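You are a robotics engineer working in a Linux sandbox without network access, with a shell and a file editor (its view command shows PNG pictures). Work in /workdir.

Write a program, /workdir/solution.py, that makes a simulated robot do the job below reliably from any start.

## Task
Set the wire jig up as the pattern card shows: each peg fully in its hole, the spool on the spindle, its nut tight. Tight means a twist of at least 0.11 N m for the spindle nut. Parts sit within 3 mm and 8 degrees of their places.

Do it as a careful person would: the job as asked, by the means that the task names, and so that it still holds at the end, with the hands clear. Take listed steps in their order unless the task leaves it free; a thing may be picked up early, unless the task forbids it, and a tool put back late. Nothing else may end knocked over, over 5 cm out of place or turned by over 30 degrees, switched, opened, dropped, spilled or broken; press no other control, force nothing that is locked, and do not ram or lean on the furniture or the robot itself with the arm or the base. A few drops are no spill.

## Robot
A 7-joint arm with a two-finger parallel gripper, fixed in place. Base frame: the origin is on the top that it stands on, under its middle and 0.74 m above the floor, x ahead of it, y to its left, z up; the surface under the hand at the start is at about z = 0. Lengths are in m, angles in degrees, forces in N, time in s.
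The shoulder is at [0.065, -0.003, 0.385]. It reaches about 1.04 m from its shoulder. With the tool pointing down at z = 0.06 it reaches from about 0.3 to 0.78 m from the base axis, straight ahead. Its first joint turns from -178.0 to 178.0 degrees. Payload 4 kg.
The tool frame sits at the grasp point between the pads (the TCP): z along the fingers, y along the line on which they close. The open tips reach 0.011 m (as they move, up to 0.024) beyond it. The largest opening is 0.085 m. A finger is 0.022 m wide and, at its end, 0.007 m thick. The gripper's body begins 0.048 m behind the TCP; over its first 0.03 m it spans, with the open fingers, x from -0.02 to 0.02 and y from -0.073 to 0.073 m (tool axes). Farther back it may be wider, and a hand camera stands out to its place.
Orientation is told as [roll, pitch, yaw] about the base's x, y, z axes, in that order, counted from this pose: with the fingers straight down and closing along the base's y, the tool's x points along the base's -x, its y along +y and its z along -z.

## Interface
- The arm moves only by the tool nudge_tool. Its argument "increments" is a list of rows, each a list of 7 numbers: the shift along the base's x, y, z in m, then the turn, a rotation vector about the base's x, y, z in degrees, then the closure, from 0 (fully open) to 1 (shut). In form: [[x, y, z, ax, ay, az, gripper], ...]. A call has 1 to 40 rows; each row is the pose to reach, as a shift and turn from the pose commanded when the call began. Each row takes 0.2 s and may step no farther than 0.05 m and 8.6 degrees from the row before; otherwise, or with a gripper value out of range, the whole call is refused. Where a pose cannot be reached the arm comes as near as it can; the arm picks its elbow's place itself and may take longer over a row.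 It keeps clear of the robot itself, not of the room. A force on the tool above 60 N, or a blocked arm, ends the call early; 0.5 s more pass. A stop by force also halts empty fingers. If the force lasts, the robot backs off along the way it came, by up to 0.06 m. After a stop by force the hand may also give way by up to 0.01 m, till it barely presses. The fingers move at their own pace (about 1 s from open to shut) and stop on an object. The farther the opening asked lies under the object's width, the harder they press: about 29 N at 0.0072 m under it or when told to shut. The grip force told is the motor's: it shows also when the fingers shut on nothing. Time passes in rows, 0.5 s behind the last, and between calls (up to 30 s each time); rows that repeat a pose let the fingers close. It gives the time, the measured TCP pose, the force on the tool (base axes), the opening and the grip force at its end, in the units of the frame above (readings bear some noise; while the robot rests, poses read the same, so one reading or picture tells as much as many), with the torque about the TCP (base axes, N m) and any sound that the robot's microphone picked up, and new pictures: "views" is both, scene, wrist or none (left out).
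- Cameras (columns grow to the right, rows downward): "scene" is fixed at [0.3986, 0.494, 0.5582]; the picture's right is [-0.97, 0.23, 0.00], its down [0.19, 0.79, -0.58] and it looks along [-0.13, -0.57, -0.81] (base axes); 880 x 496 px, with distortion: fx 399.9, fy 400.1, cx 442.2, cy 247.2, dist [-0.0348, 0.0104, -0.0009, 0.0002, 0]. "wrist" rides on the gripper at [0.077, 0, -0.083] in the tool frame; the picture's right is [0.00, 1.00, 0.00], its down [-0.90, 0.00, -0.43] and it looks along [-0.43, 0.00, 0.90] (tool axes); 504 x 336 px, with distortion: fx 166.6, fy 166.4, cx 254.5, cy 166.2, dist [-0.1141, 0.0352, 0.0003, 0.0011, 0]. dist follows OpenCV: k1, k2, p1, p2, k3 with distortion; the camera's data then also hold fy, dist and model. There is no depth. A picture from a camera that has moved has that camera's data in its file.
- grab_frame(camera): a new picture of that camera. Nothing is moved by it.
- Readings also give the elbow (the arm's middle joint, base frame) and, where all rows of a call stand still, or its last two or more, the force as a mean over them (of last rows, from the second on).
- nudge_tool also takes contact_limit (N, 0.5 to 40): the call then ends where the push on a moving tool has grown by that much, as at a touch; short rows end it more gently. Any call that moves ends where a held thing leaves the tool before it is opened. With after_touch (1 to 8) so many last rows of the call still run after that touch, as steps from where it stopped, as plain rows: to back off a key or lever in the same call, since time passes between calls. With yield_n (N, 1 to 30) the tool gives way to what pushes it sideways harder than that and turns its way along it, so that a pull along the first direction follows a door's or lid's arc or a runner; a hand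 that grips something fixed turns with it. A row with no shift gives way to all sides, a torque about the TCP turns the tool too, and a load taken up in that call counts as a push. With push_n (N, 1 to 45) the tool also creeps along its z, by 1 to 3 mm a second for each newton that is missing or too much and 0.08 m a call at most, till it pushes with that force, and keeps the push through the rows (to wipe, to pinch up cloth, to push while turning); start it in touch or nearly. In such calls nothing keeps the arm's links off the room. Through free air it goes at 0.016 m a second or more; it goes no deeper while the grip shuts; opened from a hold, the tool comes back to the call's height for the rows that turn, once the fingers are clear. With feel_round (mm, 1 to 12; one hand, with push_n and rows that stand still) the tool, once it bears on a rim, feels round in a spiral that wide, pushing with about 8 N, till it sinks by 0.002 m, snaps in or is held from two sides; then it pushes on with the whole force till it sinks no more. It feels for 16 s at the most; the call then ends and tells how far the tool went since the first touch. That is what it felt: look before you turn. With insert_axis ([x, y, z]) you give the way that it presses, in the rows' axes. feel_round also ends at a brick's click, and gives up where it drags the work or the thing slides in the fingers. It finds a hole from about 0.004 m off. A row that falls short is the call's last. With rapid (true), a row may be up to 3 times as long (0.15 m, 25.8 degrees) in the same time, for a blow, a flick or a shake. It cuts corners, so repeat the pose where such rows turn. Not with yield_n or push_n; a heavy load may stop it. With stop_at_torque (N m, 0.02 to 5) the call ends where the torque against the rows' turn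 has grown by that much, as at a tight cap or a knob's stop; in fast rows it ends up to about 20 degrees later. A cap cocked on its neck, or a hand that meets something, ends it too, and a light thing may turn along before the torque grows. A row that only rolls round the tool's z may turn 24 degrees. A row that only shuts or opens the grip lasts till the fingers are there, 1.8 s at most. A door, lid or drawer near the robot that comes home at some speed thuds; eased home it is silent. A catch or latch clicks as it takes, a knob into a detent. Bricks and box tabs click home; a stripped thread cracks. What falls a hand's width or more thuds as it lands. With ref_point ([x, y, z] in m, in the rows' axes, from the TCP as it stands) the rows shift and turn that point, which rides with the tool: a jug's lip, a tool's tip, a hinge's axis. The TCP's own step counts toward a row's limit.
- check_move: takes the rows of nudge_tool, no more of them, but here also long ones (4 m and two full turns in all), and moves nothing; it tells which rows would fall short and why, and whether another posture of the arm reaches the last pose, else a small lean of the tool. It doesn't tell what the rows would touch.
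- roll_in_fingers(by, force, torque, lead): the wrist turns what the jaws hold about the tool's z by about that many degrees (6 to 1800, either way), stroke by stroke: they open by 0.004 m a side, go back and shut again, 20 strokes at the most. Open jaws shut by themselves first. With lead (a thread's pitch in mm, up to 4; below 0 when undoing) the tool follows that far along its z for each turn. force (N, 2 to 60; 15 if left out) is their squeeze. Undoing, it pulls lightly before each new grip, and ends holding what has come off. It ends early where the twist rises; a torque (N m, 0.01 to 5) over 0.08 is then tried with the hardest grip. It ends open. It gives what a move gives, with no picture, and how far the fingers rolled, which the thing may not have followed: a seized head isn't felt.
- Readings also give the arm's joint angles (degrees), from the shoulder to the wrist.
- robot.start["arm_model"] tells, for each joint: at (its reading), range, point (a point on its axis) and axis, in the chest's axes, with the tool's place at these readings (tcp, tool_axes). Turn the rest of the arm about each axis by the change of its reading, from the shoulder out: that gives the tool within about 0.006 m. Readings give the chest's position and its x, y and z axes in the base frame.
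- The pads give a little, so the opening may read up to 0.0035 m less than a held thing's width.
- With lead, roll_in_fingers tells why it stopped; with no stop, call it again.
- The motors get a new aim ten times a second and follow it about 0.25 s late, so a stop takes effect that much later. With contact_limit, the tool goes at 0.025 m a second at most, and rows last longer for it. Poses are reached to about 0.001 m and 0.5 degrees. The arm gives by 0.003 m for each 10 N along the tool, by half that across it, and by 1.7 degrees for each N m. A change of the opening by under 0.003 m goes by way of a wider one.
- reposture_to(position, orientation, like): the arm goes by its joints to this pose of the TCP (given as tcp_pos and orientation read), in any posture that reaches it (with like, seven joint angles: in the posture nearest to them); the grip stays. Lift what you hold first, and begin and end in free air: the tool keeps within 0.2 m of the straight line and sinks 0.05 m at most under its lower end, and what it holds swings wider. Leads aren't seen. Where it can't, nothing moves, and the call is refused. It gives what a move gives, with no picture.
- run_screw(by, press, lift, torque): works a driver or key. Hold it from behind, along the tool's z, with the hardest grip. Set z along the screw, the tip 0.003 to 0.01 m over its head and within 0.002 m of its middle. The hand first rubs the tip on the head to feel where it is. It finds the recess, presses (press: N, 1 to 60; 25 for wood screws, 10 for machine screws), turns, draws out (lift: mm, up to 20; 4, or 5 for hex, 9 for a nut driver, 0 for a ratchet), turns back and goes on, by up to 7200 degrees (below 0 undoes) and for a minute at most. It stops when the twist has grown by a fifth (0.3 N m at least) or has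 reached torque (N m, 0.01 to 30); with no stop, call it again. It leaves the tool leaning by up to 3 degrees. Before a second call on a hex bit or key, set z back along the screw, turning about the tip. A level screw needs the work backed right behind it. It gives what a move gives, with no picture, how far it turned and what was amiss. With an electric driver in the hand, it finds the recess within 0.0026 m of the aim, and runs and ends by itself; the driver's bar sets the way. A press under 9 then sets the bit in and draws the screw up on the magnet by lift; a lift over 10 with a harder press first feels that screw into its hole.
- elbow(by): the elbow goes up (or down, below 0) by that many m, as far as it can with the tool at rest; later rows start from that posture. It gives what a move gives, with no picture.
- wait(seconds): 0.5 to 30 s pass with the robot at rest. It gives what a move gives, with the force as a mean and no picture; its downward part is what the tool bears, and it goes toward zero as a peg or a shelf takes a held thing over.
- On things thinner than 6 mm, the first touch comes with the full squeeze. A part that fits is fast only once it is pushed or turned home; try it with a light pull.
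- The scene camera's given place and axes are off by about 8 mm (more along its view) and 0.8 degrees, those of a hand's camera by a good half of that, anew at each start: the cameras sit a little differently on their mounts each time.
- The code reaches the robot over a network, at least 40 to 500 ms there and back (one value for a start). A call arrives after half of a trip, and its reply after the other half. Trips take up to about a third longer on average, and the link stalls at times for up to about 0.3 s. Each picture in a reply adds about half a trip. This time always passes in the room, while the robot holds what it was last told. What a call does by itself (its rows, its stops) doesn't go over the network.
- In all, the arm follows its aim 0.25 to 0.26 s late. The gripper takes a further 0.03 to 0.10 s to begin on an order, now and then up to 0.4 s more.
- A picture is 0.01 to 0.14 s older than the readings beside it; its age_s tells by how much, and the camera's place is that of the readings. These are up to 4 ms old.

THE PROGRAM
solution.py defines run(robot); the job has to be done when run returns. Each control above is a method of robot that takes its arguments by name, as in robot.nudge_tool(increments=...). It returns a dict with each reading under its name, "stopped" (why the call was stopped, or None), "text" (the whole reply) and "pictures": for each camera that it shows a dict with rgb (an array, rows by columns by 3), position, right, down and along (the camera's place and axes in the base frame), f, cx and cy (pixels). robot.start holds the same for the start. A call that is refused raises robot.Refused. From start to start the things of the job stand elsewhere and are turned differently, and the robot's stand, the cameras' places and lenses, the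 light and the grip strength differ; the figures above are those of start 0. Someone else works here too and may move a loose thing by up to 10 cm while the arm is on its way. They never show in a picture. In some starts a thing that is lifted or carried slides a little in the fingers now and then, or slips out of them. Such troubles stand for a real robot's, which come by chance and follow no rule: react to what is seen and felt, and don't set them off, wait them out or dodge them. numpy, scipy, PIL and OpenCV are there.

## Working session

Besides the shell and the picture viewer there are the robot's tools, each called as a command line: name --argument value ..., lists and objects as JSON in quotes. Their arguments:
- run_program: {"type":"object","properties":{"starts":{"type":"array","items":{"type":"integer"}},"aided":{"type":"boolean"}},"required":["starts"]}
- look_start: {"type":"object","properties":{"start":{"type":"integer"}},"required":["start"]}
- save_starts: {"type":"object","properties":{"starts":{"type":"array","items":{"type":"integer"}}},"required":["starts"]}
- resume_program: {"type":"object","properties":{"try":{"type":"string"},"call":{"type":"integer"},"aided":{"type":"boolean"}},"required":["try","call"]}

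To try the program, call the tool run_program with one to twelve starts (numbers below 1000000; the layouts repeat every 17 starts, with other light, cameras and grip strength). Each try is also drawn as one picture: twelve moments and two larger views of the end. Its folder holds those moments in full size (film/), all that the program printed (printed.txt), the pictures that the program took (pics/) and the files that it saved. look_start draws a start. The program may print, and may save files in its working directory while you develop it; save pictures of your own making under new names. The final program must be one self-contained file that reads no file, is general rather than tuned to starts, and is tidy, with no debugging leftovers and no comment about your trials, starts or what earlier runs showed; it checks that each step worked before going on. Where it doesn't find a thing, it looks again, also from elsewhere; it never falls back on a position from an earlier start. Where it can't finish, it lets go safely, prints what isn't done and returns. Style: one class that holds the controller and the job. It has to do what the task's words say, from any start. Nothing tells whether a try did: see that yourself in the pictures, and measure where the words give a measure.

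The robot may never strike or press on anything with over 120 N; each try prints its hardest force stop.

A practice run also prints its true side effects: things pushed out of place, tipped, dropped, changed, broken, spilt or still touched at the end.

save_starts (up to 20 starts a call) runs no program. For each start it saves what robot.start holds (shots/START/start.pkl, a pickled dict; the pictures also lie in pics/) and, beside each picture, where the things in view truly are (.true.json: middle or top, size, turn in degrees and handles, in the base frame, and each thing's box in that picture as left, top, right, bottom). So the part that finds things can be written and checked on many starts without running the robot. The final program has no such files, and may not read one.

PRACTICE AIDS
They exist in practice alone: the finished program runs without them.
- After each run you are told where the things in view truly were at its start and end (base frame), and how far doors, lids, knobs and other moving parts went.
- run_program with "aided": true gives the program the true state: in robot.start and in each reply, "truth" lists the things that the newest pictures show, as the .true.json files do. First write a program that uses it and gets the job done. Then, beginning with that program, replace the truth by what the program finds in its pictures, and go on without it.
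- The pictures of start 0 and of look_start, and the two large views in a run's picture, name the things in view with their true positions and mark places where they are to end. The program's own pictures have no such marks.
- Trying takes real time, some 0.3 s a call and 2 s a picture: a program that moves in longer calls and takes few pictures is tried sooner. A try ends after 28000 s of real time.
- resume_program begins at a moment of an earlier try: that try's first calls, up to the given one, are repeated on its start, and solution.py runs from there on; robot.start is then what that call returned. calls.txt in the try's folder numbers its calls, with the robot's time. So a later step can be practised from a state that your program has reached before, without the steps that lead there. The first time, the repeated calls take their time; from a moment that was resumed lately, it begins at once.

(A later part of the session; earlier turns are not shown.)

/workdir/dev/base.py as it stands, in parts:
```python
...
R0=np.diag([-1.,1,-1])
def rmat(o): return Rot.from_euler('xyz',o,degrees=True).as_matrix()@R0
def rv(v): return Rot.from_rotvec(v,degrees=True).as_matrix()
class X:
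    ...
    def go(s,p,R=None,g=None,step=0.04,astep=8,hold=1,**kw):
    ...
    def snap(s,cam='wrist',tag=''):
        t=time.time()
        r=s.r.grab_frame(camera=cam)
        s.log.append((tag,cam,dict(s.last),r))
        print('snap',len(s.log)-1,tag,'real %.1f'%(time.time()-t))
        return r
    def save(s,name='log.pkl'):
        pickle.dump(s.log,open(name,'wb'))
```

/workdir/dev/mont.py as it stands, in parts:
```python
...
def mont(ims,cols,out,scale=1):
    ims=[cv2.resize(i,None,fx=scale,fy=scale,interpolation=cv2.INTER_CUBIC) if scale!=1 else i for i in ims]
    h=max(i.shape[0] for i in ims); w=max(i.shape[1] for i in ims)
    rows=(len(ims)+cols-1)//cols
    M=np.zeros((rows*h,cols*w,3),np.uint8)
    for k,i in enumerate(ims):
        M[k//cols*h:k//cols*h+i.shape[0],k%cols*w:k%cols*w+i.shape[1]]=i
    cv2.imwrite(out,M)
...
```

View /tmp/a.png

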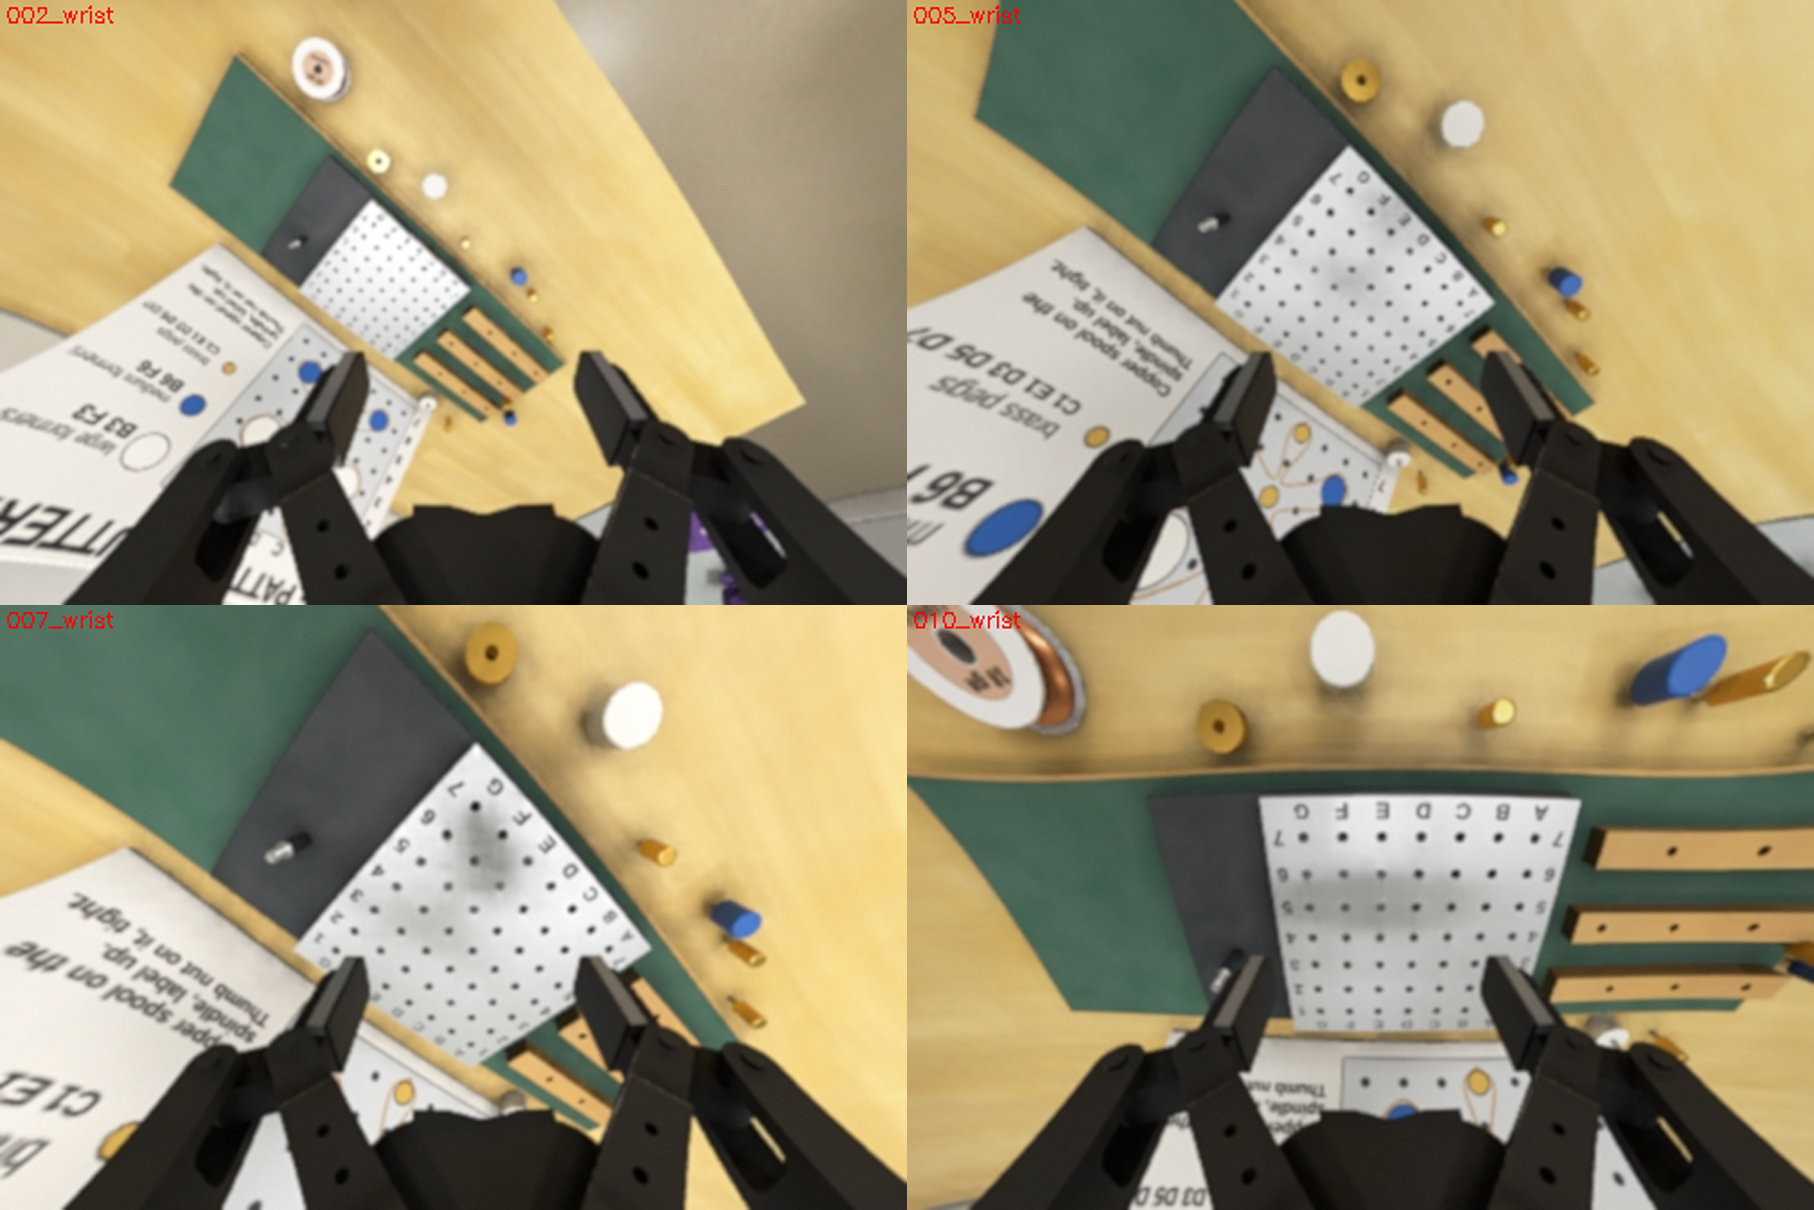

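View /tmp/b.png

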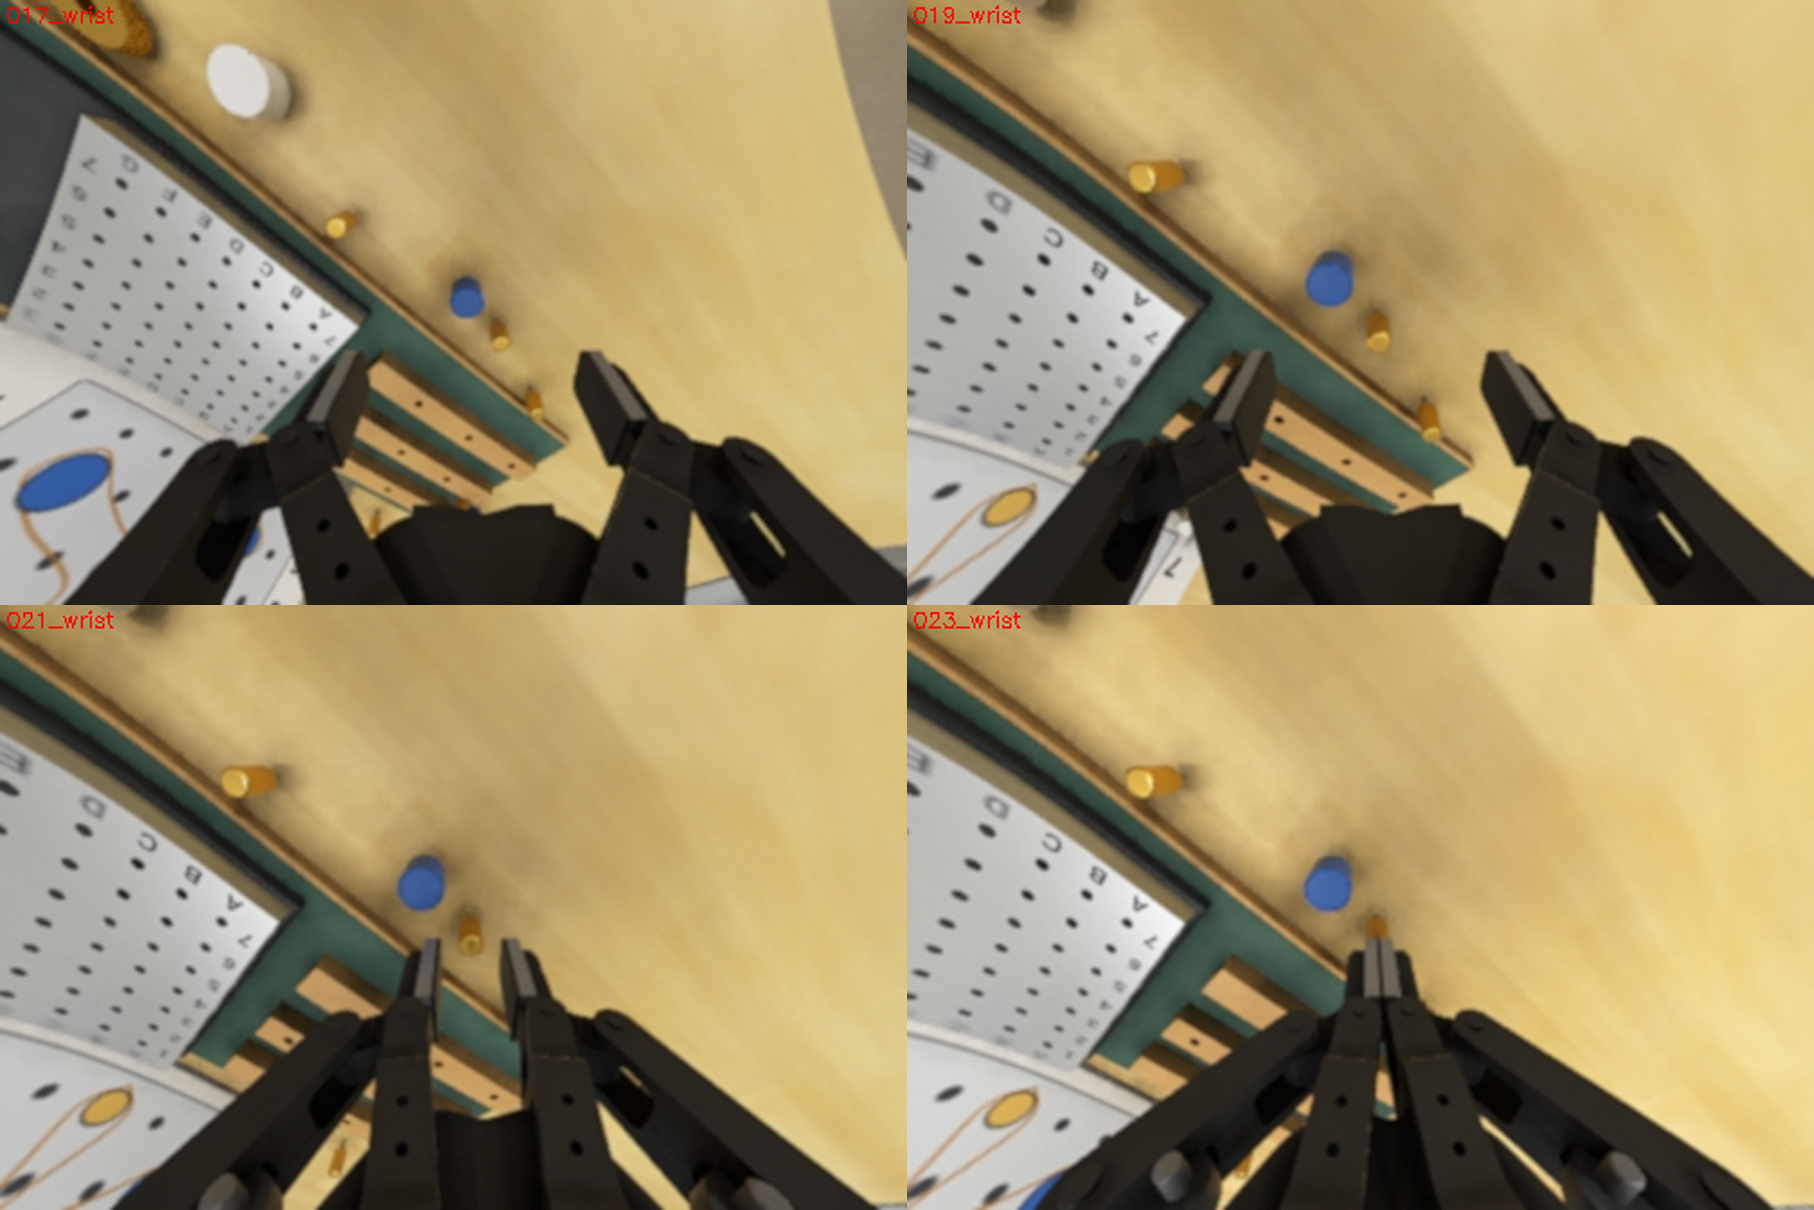

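View /tmp/c.png

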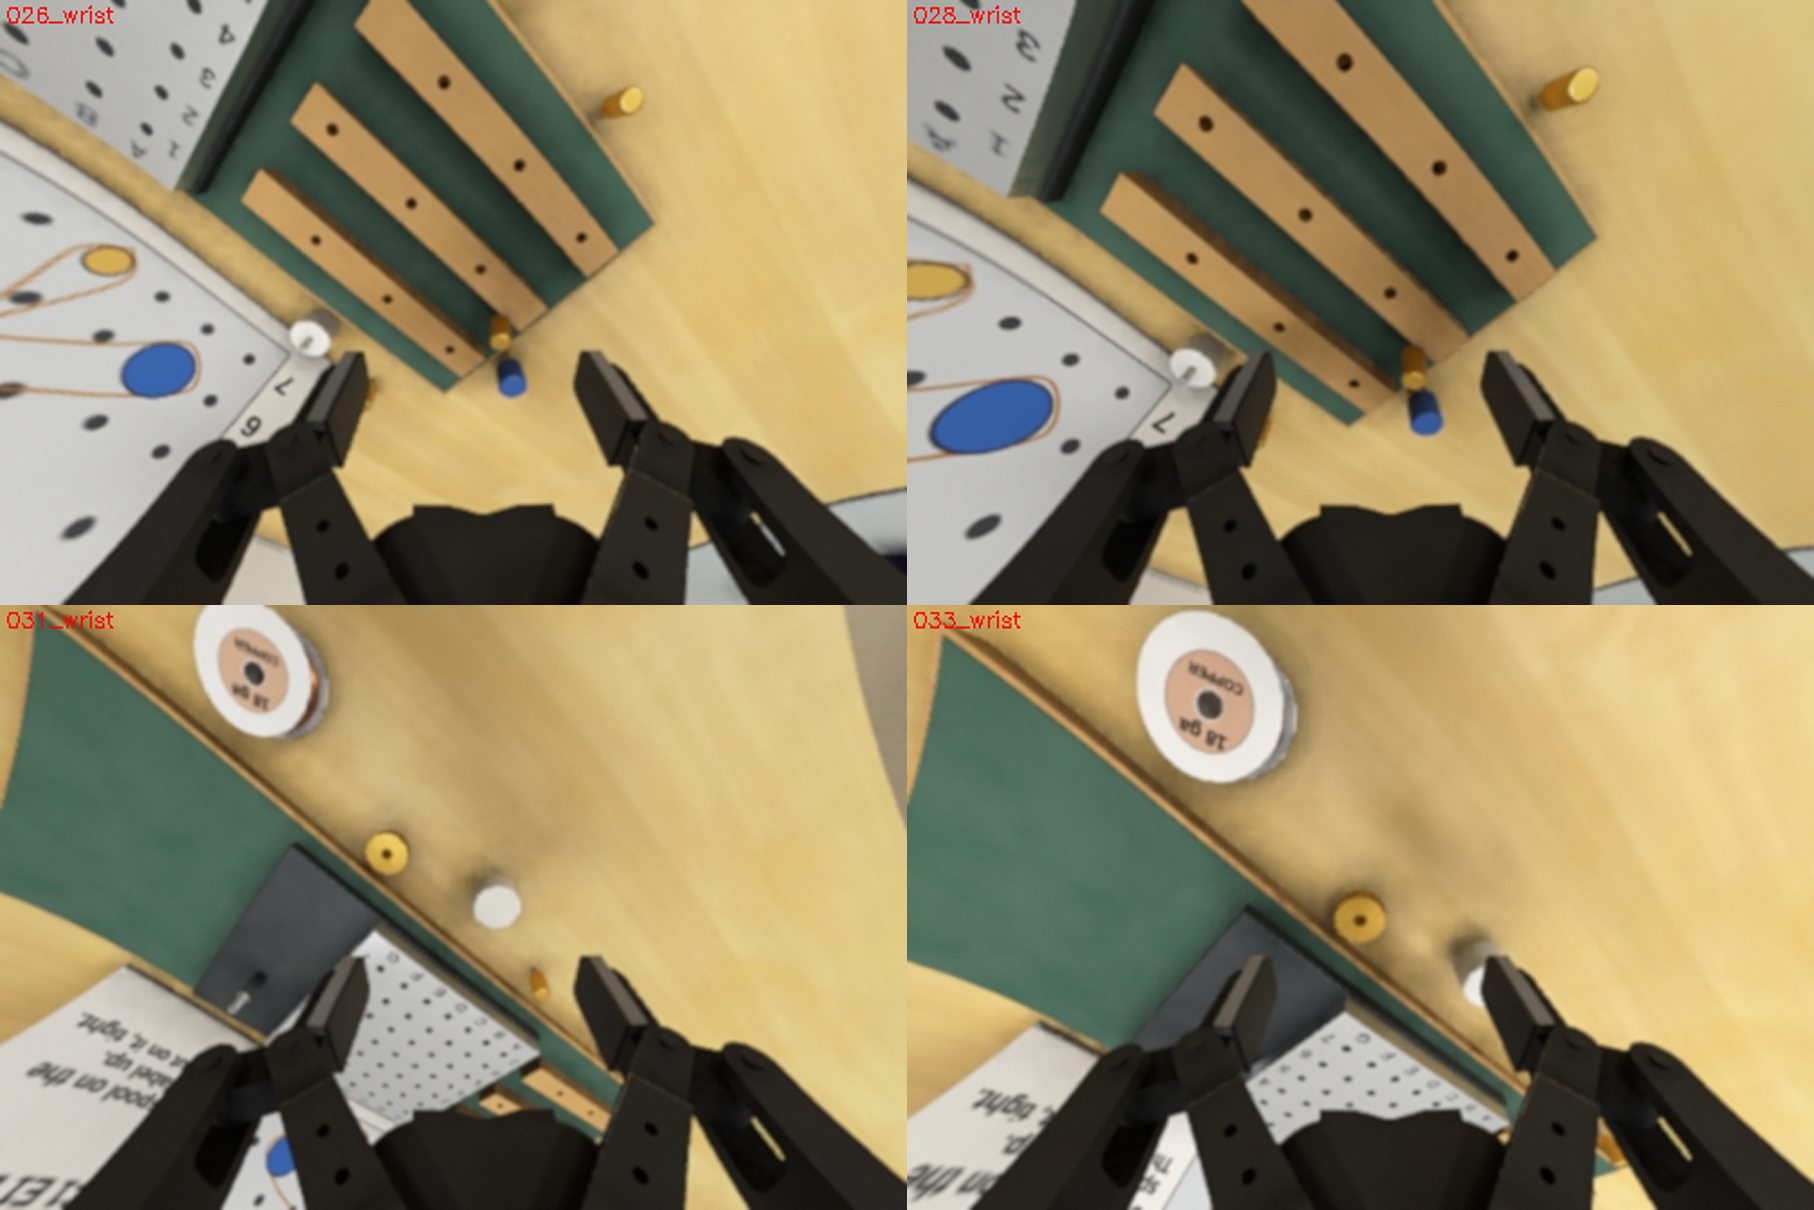

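```bash
cd /workdir; cat > dev/geo.py <<'EOF'
import numpy as np, cv2, pickle
from scipy.spatial.transform import Rotation as Rot
from scipy.optimize import least_squares
class Cam:
    def __init__(s,pic,d=None):
        s.pic=pic; s.rgb=pic['rgb']
        R=np.array([pic['right'],pic['down'],pic['along']],float).T
        u,_,vt=np.linalg.svd(R); s.R0=u@vt; s.p0=np.array(pic['position'],float)
        s.dist=np.array(pic['dist'],float)
        s.set(np.zeros(6) if d is None else d)
    def set(s,d):
        pic=s.pic
        s.p=s.p0+s.R0@d[:3]; s.R=s.R0@Rot.from_rotvec(d[3:6]).as_matrix()
        e=np.r_[d[6:],np.zeros(5)]
        s.K=np.array([[pic['f']*(1+e[0]),0,pic['cx']+e[1]],[0,pic['fy']*(1+e[0]),pic['cy']+e[2]],[0,0,1]])
        s.dist=np.array(pic['dist'],float); s.dist[0]+=e[3]; s.dist[1]+=e[4]
        return s
    def proj(s,P):
        q=(np.asarray(P,float)-s.p)@s.R
        x,y=q[...,0]/q[...,2],q[...,1]/q[...,2]
        k1,k2,p1,p2,k3=s.dist; r=x*x+y*y; k=1+r*(k1+r*(k2+r*k3))
        return np.stack([(x*k+2*p1*x*y+p2*(r+2*x*x))*s.K[0,0]+s.K[0,2],(y*k+p1*(r+2*y*y)+2*p2*x*y)*s.K[1,1]+s.K[1,2]],-1)
    def ray(s,uv):
        n=cv2.undistortPointsIter(np.asarray(uv,float).reshape(-1,1,2),s.K,s.dist,None,None,(3,30,1e-9)).reshape(-1,2)
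        d=np.c_[n,np.ones(len(n))]@s.R.T
        return d/np.linalg.norm(d,axis=1)[:,None]
    def onz(s,uv,z):
        d=s.ray(uv); return s.p+d*((z-s.p[2])/d[:,2])[:,None]
    def ortho(s,o,ex,ey,w,h,res):
        gx,gy=np.meshgrid(np.arange(-w/2,w/2,res),-np.arange(-h/2,h/2,res))
        P=np.array(o)+gx[...,None]*np.array(ex)+gy[...,None]*np.array(ey)
        uv=s.proj(P).astype(np.float32)
        return cv2.remap(s.rgb,uv[...,0],uv[...,1],cv2.INTER_CUBIC)
EOF
cat > /tmp/t.py <<'EOF'
import sys; sys.path.insert(0,'dev')
from geo import *; from mont import mont
L=pickle.load(open('runs/002_start0/log.pkl','rb'))
ims=[]
c=np.array([0.454,0.12,0.035]); a=np.radians(-135); ex=np.array([np.cos(a),np.sin(a),0]); ey=np.array([-np.sin(a),np.cos(a),0])
for k in (1,2,3,4,5,7):
    tag,cam,rd,r=L[k]; C=Cam(r['pictures'][cam])
    im=C.ortho(c,ex,ey,0.28,0.2,0.0005)[...,::-1].copy()
    for g in np.arange(-0.14,0.14,0.02): cv2.line(im,(int((g+.14)/.0005),0),(int((g+.14)/.0005),8),(0,0,255))
    for g in np.arange(-0.1,0.1,0.02): cv2.line(im,(0,int((g+.1)/.0005)),(8,int((g+.1)/.0005)),(0,0,255))
    ims.append(im)
mont(ims,3,'/tmp/a.png')
EOF
python3 /tmp/t.py
```

```text
(no output)
```

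View /tmp/a.png

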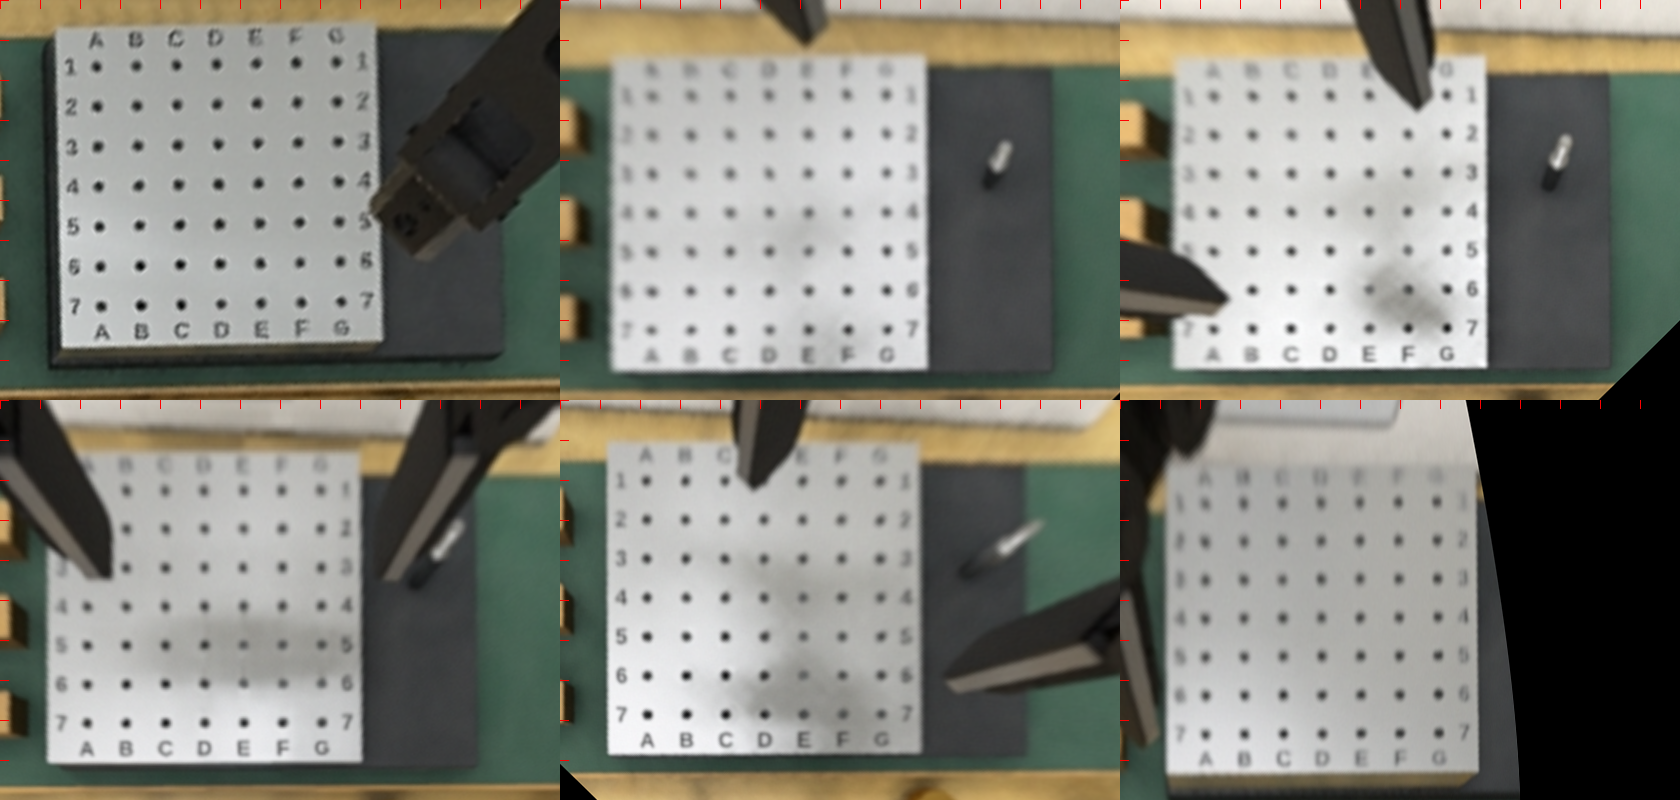

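save_starts --starts '[17,34,19,25]'

```text
shots/17: start.pkl, pics/000_scene.true.json, pics/000_wrist.true.json
shots/34: start.pkl, pics/000_scene.true.json, pics/000_wrist.true.json
shots/19: start.pkl, pics/000_scene.true.json, pics/000_wrist.true.json
shots/25: start.pkl, pics/000_scene.true.json, pics/000_wrist.true.json
```

```bash
cd /workdir; python3 -c "
import json,pickle
for s in (0,17,34,2,19,8,25):
    d=json.load(open(f'shots/{s}/pics/000_scene.true.json'))
    c=json.load(open(f'shots/{s}/pics/000_scene.json'))
    w=json.load(open(f'shots/{s}/pics/000_wrist.json'))
    st=pickle.load(open(f'shots/{s}/start.pkl','rb'))
    print('---',s,c['position'],c['along'],st['tcp_pos'],st['joint angles'],w['f'],w['cx'],w['cy'],w['dist'],[round(a-b,4) for a,b in zip(w['position'],st['tcp_pos'])],w['along'])
    print('  ',[(t['centre'],t['tilt']) for t in d['things'][:6]])
"
cat > /tmp/t.py <<'EOF'
import sys; sys.path.insert(0,'dev')
from geo import *; from mont import mont
np.set_printoptions(precision=4,suppress=True,linewidth=150)
L=pickle.load(open('runs/002_start0/log.pkl','rb'))
a=np.radians(-135); ex=np.array([np.cos(a),np.sin(a),0]); ey=np.array([-np.sin(a),np.cos(a),0])
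c=np.array([0.454,0.12,0.033])-0.0335*ex
G=np.array([[i*.02,j*.02,0] for i in range(-3,4) for j in range(-3,4)])
obs=[]
for k in (2,3,4,5,7,8):
    tag,cam,rd,r=L[k]; C=Cam(r['pictures'][cam])
    res=.0005
    im=C.ortho(c,ex,ey,0.2,0.2,res).astype(np.float32).mean(2)
    bg=cv2.morphologyEx(im,cv2.MORPH_CLOSE,cv2.getStructuringElement(2,(21,21)))
    dark=(bg-im)/(bg+10)
    s=cv2.GaussianBlur(dark,(0,0),2)
    pts=np.c_[(G[:,0]+.1)/res,(.1-G[:,1])/res]
    best=max(((np.minimum(s[(pts[:,1]+dy).astype(int),(pts[:,0]+dx).astype(int)],.3).sum(),dx,dy) for dx in range(-18,19) for dy in range(-18,19)))
    U=[];P=[]
    for g,p in zip(G,pts+best[1:]):
        x,y=p.round().astype(int); w=s[y-6:y+7,x-6:x+7]; j,i=np.unravel_index(w.argmax(),w.shape); x+=i-6;y+=j-6
        w=dark[y-8:y+9,x-8:x+9]
        if w.max()<.15 or bg[y-10:y+11,x-10:x+11].min()<90: continue
        w=np.clip(w-.3*w.max(),0,None); yy,xx=np.mgrid[-8:9,-8:9]
        x=x+(w*xx).sum()/w.sum(); y=y+(w*yy).sum()/w.sum()
        U.append(C.proj(c+(x*res-.1)*ex+(.1-y*res)*ey)); P.append(g)
    obs.append((C,np.array(P),np.array(U))); print(k,len(P),best)
def f(x,n):
    R=Rot.from_rotvec(x[3:6]).as_matrix()@np.c_[ex,ey,[0,0,1]]
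    return np.concatenate([(C.set(x[6:6+n]).proj(P@R.T+c+x[:3])-U).ravel() for C,P,U in obs])
for n in (6,9,11):
    r=least_squares(f,np.zeros(6+n),args=(n,),loss='soft_l1',f_scale=.3,x_scale='jac')
    J=r.jac; sd=np.sqrt(np.diag(np.linalg.inv(J.T@J)))*.15
    print(n,'med',np.median(abs(r.fun)),'rms',r.fun.std()); print(c+r.x[:3],np.degrees(r.x[3:6]),r.x[6:9]*1e3,np.degrees(r.x[9:12]),r.x[12:]); print(sd*1e3)
EOF
python3 /tmp/t.py
```

```text
--- 0 [0.3986, 0.494, 0.5582] [-0.134, -0.5685, -0.8117] [0.2717, 0.4705, 0.2949] [61.1, 33.6, -7.5, 81.4, 4.6, 65.3, 110.7] 166.6 254.5 166.2 [-0.1141, 0.0352, 0.0003, 0.0011, 0] [-0.077, -0.0005, 0.0829] [0.4302, 0.0003, -0.9028]
   [([0.454, 0.12, 0.035], 0), ([0.351, 0.217, 0.016], 0), ([0.691, 0.192, 0.016], 180), ([0.465, 0.322, 0.016], 0), ([0.723, 0.33, 0.016], 0), ([0.493, 0.343, 0.016], 0)]
--- 17 [0.0574, 0.4945, 0.7216] [0.7014, -0.522, -0.4853] [0.5348, 0.0961, 0.3422] [-16.7, 34.7, -47.9, 82.3, 26.1, 74.5, 146.9] 166.6 254.5 166.2 [-0.1141, 0.0352, 0.0003, 0.0011, 0] [-0.0766, -0.0005, 0.083] [0.4304, -0.0, -0.9026]
   [([0.454, 0.12, 0.035], 0), ([0.351, 0.217, 0.016], 0), ([0.691, 0.192, 0.016], 180), ([0.465, 0.322, 0.016], 0), ([0.723, 0.33, 0.016], 0), ([0.493, 0.343, 0.016], 0)]
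--- 34 [0.2232, 0.4936, 0.7191] [0.299, -0.6121, -0.7321] [0.537, 0.0816, 0.2715] [-21.2, 42.1, -53.5, 89.4, 35.8, 67.0, 140.4] 166.6 254.5 166.2 [-0.1141, 0.0352, 0.0003, 0.0011, 0] [-0.0771, 0.0, 0.0831] [0.4301, -0.0006, -0.9028]
   [([0.454, 0.12, 0.035], 0), ([0.351, 0.217, 0.016], 0), ([0.691, 0.192, 0.016], 180), ([0.465, 0.322, 0.016], 0), ([0.723, 0.33, 0.016], 0), ([0.493, 0.343, 0.016], 0)]
--- 2 [0.225, -0.4917, 0.5627] [0.4794, 0.7874, -0.3877] [0.3849, 0.3835, 0.2668] [43.0, 34.1, -10.6, 86.8, 6.8, 59.8, 124.7] 166.6 254.5 166.2 [-0.1141, 0.0352, 0.0003, 0.0011, 0] [-0.0766, -0.0005, 0.083] [0.4297, 0.0003, -0.903]
   [([0.402, 0.102, 0.035], 0), ([0.597, 0.303, 0.026], 34), ([0.621, 0.4, 0.016], 0), ([0.484, 0.351, 0.016], 0), ([0.697, 0.274, 0.013], 103), ([0.663, 0.298, 0.028], 0)]
--- 19 [0.4013, 0.4942, 0.7181] [0.125, -0.5521, -0.8244] [0.5264, 0.2479, 0.3464] [13.7, 34.9, -25.8, 72.5, 14.9, 75.8, 140.9] 166.6 254.5 166.2 [-0.1141, 0.0352, 0.0003, 0.0011, 0] [-0.0766, -0.0003, 0.0829] [0.4313, -0.0009, -0.9023]
   [([0.402, 0.102, 0.035], 0), ([0.597, 0.303, 0.026], 34), ([0.621, 0.4, 0.016], 0), ([0.484, 0.351, 0.016], 0), ([0.697, 0.274, 0.013], 103), ([0.663, 0.298, 0.028], 0)]
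--- 8 [0.4058, 0.6449, 0.5596] [0.5462, -0.4927, -0.6775] [0.5765, 0.0627, 0.266] [-21.1, 46.6, -52.9, 82.0, 38.0, 70.2, 144.0] 166.6 254.5 166.2 [-0.1141, 0.0352, 0.0003, 0.0011, 0] [-0.0764, 0.0002, 0.0829] [0.4321, -0.0007, -0.9019]
   [([0.347, -0.017, 0.033], 5), ([0.514, 0.014, 0.016], 0), ([0.783, -0.206, 0.016], 180), ([0.42, -0.188, 0.028], 0), ([0.689, -0.229, 0.028], 0), ([0.749, -0.255, 0.016], 0)]
--- 25 [0.0516, 0.6421, 0.72] [0.1462, -0.7626, -0.6302] [0.5259, 0.1365, 0.3238] [-12.2, 36.3, -48.7, 84.1, 27.9, 72.1, 140.5] 166.6 254.5 166.2 [-0.1141, 0.0352, 0.0003, 0.0011, 0] [-0.0774, -0.0003, 0.0827] [0.4305, -0.0004, -0.9026]
   [([0.347, -0.017, 0.033], 5), ([0.514, 0.014, 0.016], 0), ([0.783, -0.206, 0.016], 180), ([0.42, -0.188, 0.028], 0), ([0.689, -0.229, 0.028], 0), ([0.749, -0.255, 0.016], 0)]
2 49 (np.float32(14.534156), -5, 12)
3 47 (np.float32(14.5109625), -4, 10)
4 46 (np.float32(13.826738), -10, 3)
5 48 (np.float32(14.656172), -10, -6)
7 49 (np.float32(14.525817), -10, 13)
8 26 (np.float32(8.336833), -13, 13)
6 med 0.06170433987698232 rms 0.0988153045197255
[0.4776 0.1438 0.02  ] [ 0.0416 -0.1904 -0.0671] [-4.3112 -6.2279 10.1012] [-0.5266 -0.2679  0.2258] []
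[0.027  0.0307 5.1986 0.4277 0.5964 0.3408 0.0546 2.2048 4.687  0.5147 0.269  0.1944]
9 med 0.0524380487810987 rms 0.08492077245727209
[0.4776 0.1439 0.0253] [ 0.0439 -0.0738 -0.0435] [-4.5916 -4.2069  5.5539] [-0.2889 -0.3071  0.2311] [-0.001  -0.3876 -0.9246]
[  0.0286   0.0313   5.3076   0.4318   0.6776   0.3629   0.1097   2.2476   4.8009   0.8216   0.3044   0.1919   0.6715 102.7894 135.3678]
11 med 0.05310855345337018 rms 0.08467499869104225
[0.4776 0.1439 0.0256] [ 0.0243 -0.0793 -0.0473] [-4.573  -4.1128  5.4172] [-0.2901 -0.2714  0.2294] [-0.0015 -0.2653 -0.9392 -0.     -0.0003]
[  0.0289   0.0314   5.3093   0.5947   0.6862   0.3759   0.1115   2.2476   4.7989   0.8314   0.7934   0.1951   1.0107 170.1327 136.8014   0.673
   0.3443]
```

```bash
cd /workdir; cat > dev/e2.py <<'EOF'
def eul(R): return [float(v) for v in Rot.from_matrix(R@R0.T).as_euler('xyz',degrees=True)]
def run(robot):
    x=X(robot)
    def rep(p,R,**k):
        t=time.time()
        try:
            x.last=robot.reposture_to(position=[float(v) for v in p],orientation=eul(R),**k)
            print('rep',np.round(p,3),x.last['tcp_pos'],x.last['orientation'],x.last['joint angles'],x.last['clock'],x.last['stopped'],'real %.1f'%(time.time()-t))
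        except robot.Refused as e: print('refused',e)
    s=robot.start['pictures']['scene']; c=s['position']; a=s['along']; d=s['down']; r=s['right']
    x.go([0.36,0.30,0.25],rmat([0,0,0]))
    p=c+0.33*a+0.10*d
    rep(p,np.c_[np.cross(a,d),a,d]); x.snap('scene')
    x.go(p,g=0.8,hold=5); x.snap('scene')
    rep(p,np.c_[np.cross(-a,d),-a,d]); x.snap('scene')
    rep(p,np.c_[-a,np.cross(d,-a),d]); x.snap('scene')
    x.go(p,g=0.6,hold=5); x.snap('scene')
    x.go(p,g=0,hold=5); x.snap('scene')
    rep(p,np.c_[a,np.cross(d,a),d]); x.snap('scene')
    # look at scene camera and at the base
    rep([0.5,0.25,0.45],rv([90,0,0])@rmat([0,0,90])); x.snap()
    rep([0.5,0.25,0.45],rv([90,0,0])@rmat([0,0,-90])); x.snap()
    rep([0.35,0.1,0.25],rmat([0,0,180])); x.snap()
    rep([0.3,0.2,0.15],rmat([0,0,-140])); x.snap()
    # calibration views
    C=np.array([0.4776,0.1439,0.03])
    for tilt,spin in (([0,0,0],135),([0,0,0],45),([-25,-25,0],-45),([-25,-25,0],135),([-22,22,0],45),([22,-22,0],45)):
        R=rv(tilt)@rmat([0,0,spin]); rep(C-R[:,2]*0.09-R[:,0]*0.02,R); x.snap(tag='cal')
    x.save()
EOF
cat dev/base.py dev/e2.py > solution.py
```

```text
(no output)
```

run_program --starts '[0]'

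```text
start 0: the program ran to its end; ended at 92 s after 35 calls; force stops 0; side effects: none; picture: runs/004_start0/film.png
truly, at the start (base frame, m): wire jig middle [0.454, 0.12, 0.035], turned -135.0 degrees; large former middle [0.351, 0.217, 0.016], turned -10.0 degrees; large former middle [0.691, 0.192, 0.016], turned -115.0 degrees; medium former middle [0.465, 0.322, 0.016], turned 102.0 degrees; medium former middle [0.723, 0.33, 0.016], turned -92.0 degrees; brass peg middle [0.493, 0.343, 0.016], turned 151.0 degrees; brass peg middle [0.675, 0.319, 0.03], turned -6.0 degrees; brass peg middle [0.419, 0.252, 0.016], turned -59.0 degrees; brass peg middle [0.742, 0.224, 0.016], turned 157.0 degrees; brass peg middle [0.555, 0.374, 0.016], turned 168.0 degrees; copper spool middle [0.23, 0.098, 0.011], turned -115.0 degrees; spindle nut middle [0.323, 0.152, 0.007], turned -47.0 degrees
truly, at the end (base frame, m): wire jig middle [0.454, 0.12, 0.035], turned -135.0 degrees; large former middle [0.351, 0.217, 0.016], turned -10.0 degrees; large former middle [0.691, 0.192, 0.016], turned -115.0 degrees; medium former middle [0.465, 0.322, 0.016], turned 102.0 degrees; medium former middle [0.723, 0.33, 0.016], turned -92.0 degrees; brass peg middle [0.493, 0.343, 0.016], turned 151.0 degrees; brass peg middle [0.675, 0.319, 0.03], turned -6.0 degrees; brass peg middle [0.419, 0.252, 0.016], turned -59.0 degrees; brass peg middle [0.742, 0.224, 0.016], turned 157.0 degrees; brass peg middle [0.555, 0.374, 0.016], turned 168.0 degrees; copper spool middle [0.23, 0.098, 0.011], turned -115.0 degrees; spindle nut middle [0.323, 0.152, 0.007], turned -47.0 degrees; jig parts board middle [0.478, 0.144, 0.013], turned -135.0 degrees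; jig pattern card middle [0.635, -0.016, 0.133], turned -137.0 degrees
p [0.373 0.385 0.232] [0.3726, 0.3856, 0.2321] [0.2, 54.1, -102.9] [-4.9, 48.1, -47.9, 134.7, -160.6, 28.0, -143.5] 25.1 None real 2.4
snap 3  real 1.8
go [0.373  0.3854 0.2319] -> [0.3735, 0.3853, 0.2321] [0.3, 54.1, -102.8] None F [0.2, 0.9, 0.3] w 0.0346 clk 27.4 real 1.3
snap 4  real 1.8
go [0.373  0.3854 0.2319] -> [0.3727, 0.3853, 0.2317] [0.3, 54.1, -102.8] None F [0.5, -0.6, -0.6] w 0.0851 clk 30.0 real 1.5
snap 5  real 1.8
rep [0.373 0.385 0.232] [0.373, 0.3856, 0.2319] [0.2, -54.0, 76.5] [33.1, 36.0, 5.6, 136.0, -125.6, 51.5, -10.7] 37.6 None real 4.4
snap 6  real 2.3
solution.py:50: UserWarning: Gimbal lock detected. Setting third angle to zero since it is not possible to uniquely determine all angles.
  rep([0.5,0.25,0.45],rv([90,0,0])@rmat([0,0,90])); x.snap()
rep [0.5  0.25 0.45] [0.5003, 0.2501, 0.4502] [114.4, -89.9, -24.6] [-13.6, 39.9, -8.5, 106.3, -81.2, 89.4, -34.6] 40.7 None real 2.3
snap 7  real 1.6
solution.py:51: UserWarning: Gimbal lock detected. Setting third angle to zero since it is not possible to uniquely determine all angles.
  rep([0.5,0.25,0.45],rv([90,0,0])@rmat([0,0,-90])); x.snap()
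rep [0.5  0.25 0.45] [0.5002, 0.2494, 0.4495] [-50.1, 89.7, -139.9] [-46.0, 62.9, -68.2, 104.7, -48.8, 48.1, 125.4] 49.7 None real 6.1
snap 8  real 1.7
rep [0.35 0.1  0.25] [0.3503, 0.0993, 0.25] [-0.3, -0.1, 180.0] [24.0, 13.3, 6.8, 125.1, -2.8, 41.7, -15.4] 57.6 None real 4.8
snap 9  real 2.1
rep [0.3  0.2  0.15] [0.2996, 0.2004, 0.1498] [0.0, -0.1, -139.9] [36.1, 29.0, -4.6, 130.5, 6.2, 20.9, -5.9] 59.6 None real 1.4
snap 10  real 1.3
rep [0.463 0.158 0.12 ] [0.4636, 0.1582, 0.1201] [-0.1, -0.2, 135.0] [37.8, 42.8, 24.6, 109.7, -30.7, 34.1, -38.0] 62.3 None real 1.7
snap 11 cal real 1.6
rep [0.492 0.158 0.12 ] [0.4918, 0.1583, 0.1194] [0.0, 0.2, 45.1] [49.6, 51.3, 47.2, 104.7, -50.4, 47.8, -111.4] 66.8 None real 2.8
snap 12 cal real 2.0
rep [0.452 0.169 0.115] [0.4525, 0.1699, 0.1151] [0.0, -35.4, -45.3] [44.1, 47.8, -5.4, 115.9, 68.8, 42.9, 24.0] 74.5 None real 4.4
snap 13 cal real 1.7
rep [0.429 0.192 0.092] [0.4294, 0.1923, 0.0917] [0.1, 35.2, 135.1] [86.4, 63.3, 51.3, 116.7, -27.1, 21.3, -73.2] 80.3 None real 3.7
snap 14 cal real 1.8
rep [0.523 0.189 0.097] [0.5221, 0.1887, 0.0971] [-0.1, 31.0, 44.9] [45.3, 74.0, 46.5, 57.8, -29.7, 89.6, -142.4] 84.7 None real 3.1
snap 15 cal real 1.2
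rep [0.457 0.123 0.117] [0.4567, 0.123, 0.1168] [0.0, -31.1, 45.1] [18.6, 43.9, 22.8, 138.2, -123.2, 43.0, -16.8] 91.9 None real 5.1
snap 16 cal real 2.1
```

```bash
cd /workdir; cat > /tmp/t.py <<'EOF'
import sys; sys.path.insert(0,'dev')
from geo import *; from mont import mont; from base import rmat
L=pickle.load(open('runs/004_start0/log.pkl','rb'))
ims=[]
for k in (0,1,2,3,4,5):
    tag,cam,rd,r=L[k]; C=Cam(r['pictures'][cam]); R=rmat(rd['orientation']); p=np.array(rd['tcp_pos'])
    ex=R[:,0] if k<3 else R[:,1]
    res=.0005
    im=C.ortho(p-R[:,2]*0.12,ex,-R[:,2],0.28,0.32,res)[...,::-1].copy()
    im=(255*(im/255.)**.7).astype(np.uint8)
    for g in np.arange(-0.14,0.141,0.02):
        u=int(round((g+.14)/res)); cv2.line(im,(u,0),(u,640),(0,0,255) if abs(g)<1e-6 else (255,160,0),1); cv2.putText(im,'%d'%round(g*1000),(u,12),0,.35,(0,0,255))
    for g in np.arange(-0.28,0.041,0.02):
        v=int(round((g+.28)/res)); cv2.line(im,(0,v),(560,v),(0,0,255) if abs(g)<1e-6 else (255,160,0),1); cv2.putText(im,'%d'%round(g*1000),(0,v),0,.35,(0,0,255))
    ims.append(im)
mont(ims,3,'/tmp/a.png')
mont([L[k][3]['pictures']['wrist']['rgb'][...,::-1] for k in range(7,17)]+[cv2.resize(L[6][3]['pictures']['scene']['rgb'][...,::-1],(504,284))],4,'/tmp/b.png')
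EOF
python3 /tmp/t.py
```

```text
(no output)
```

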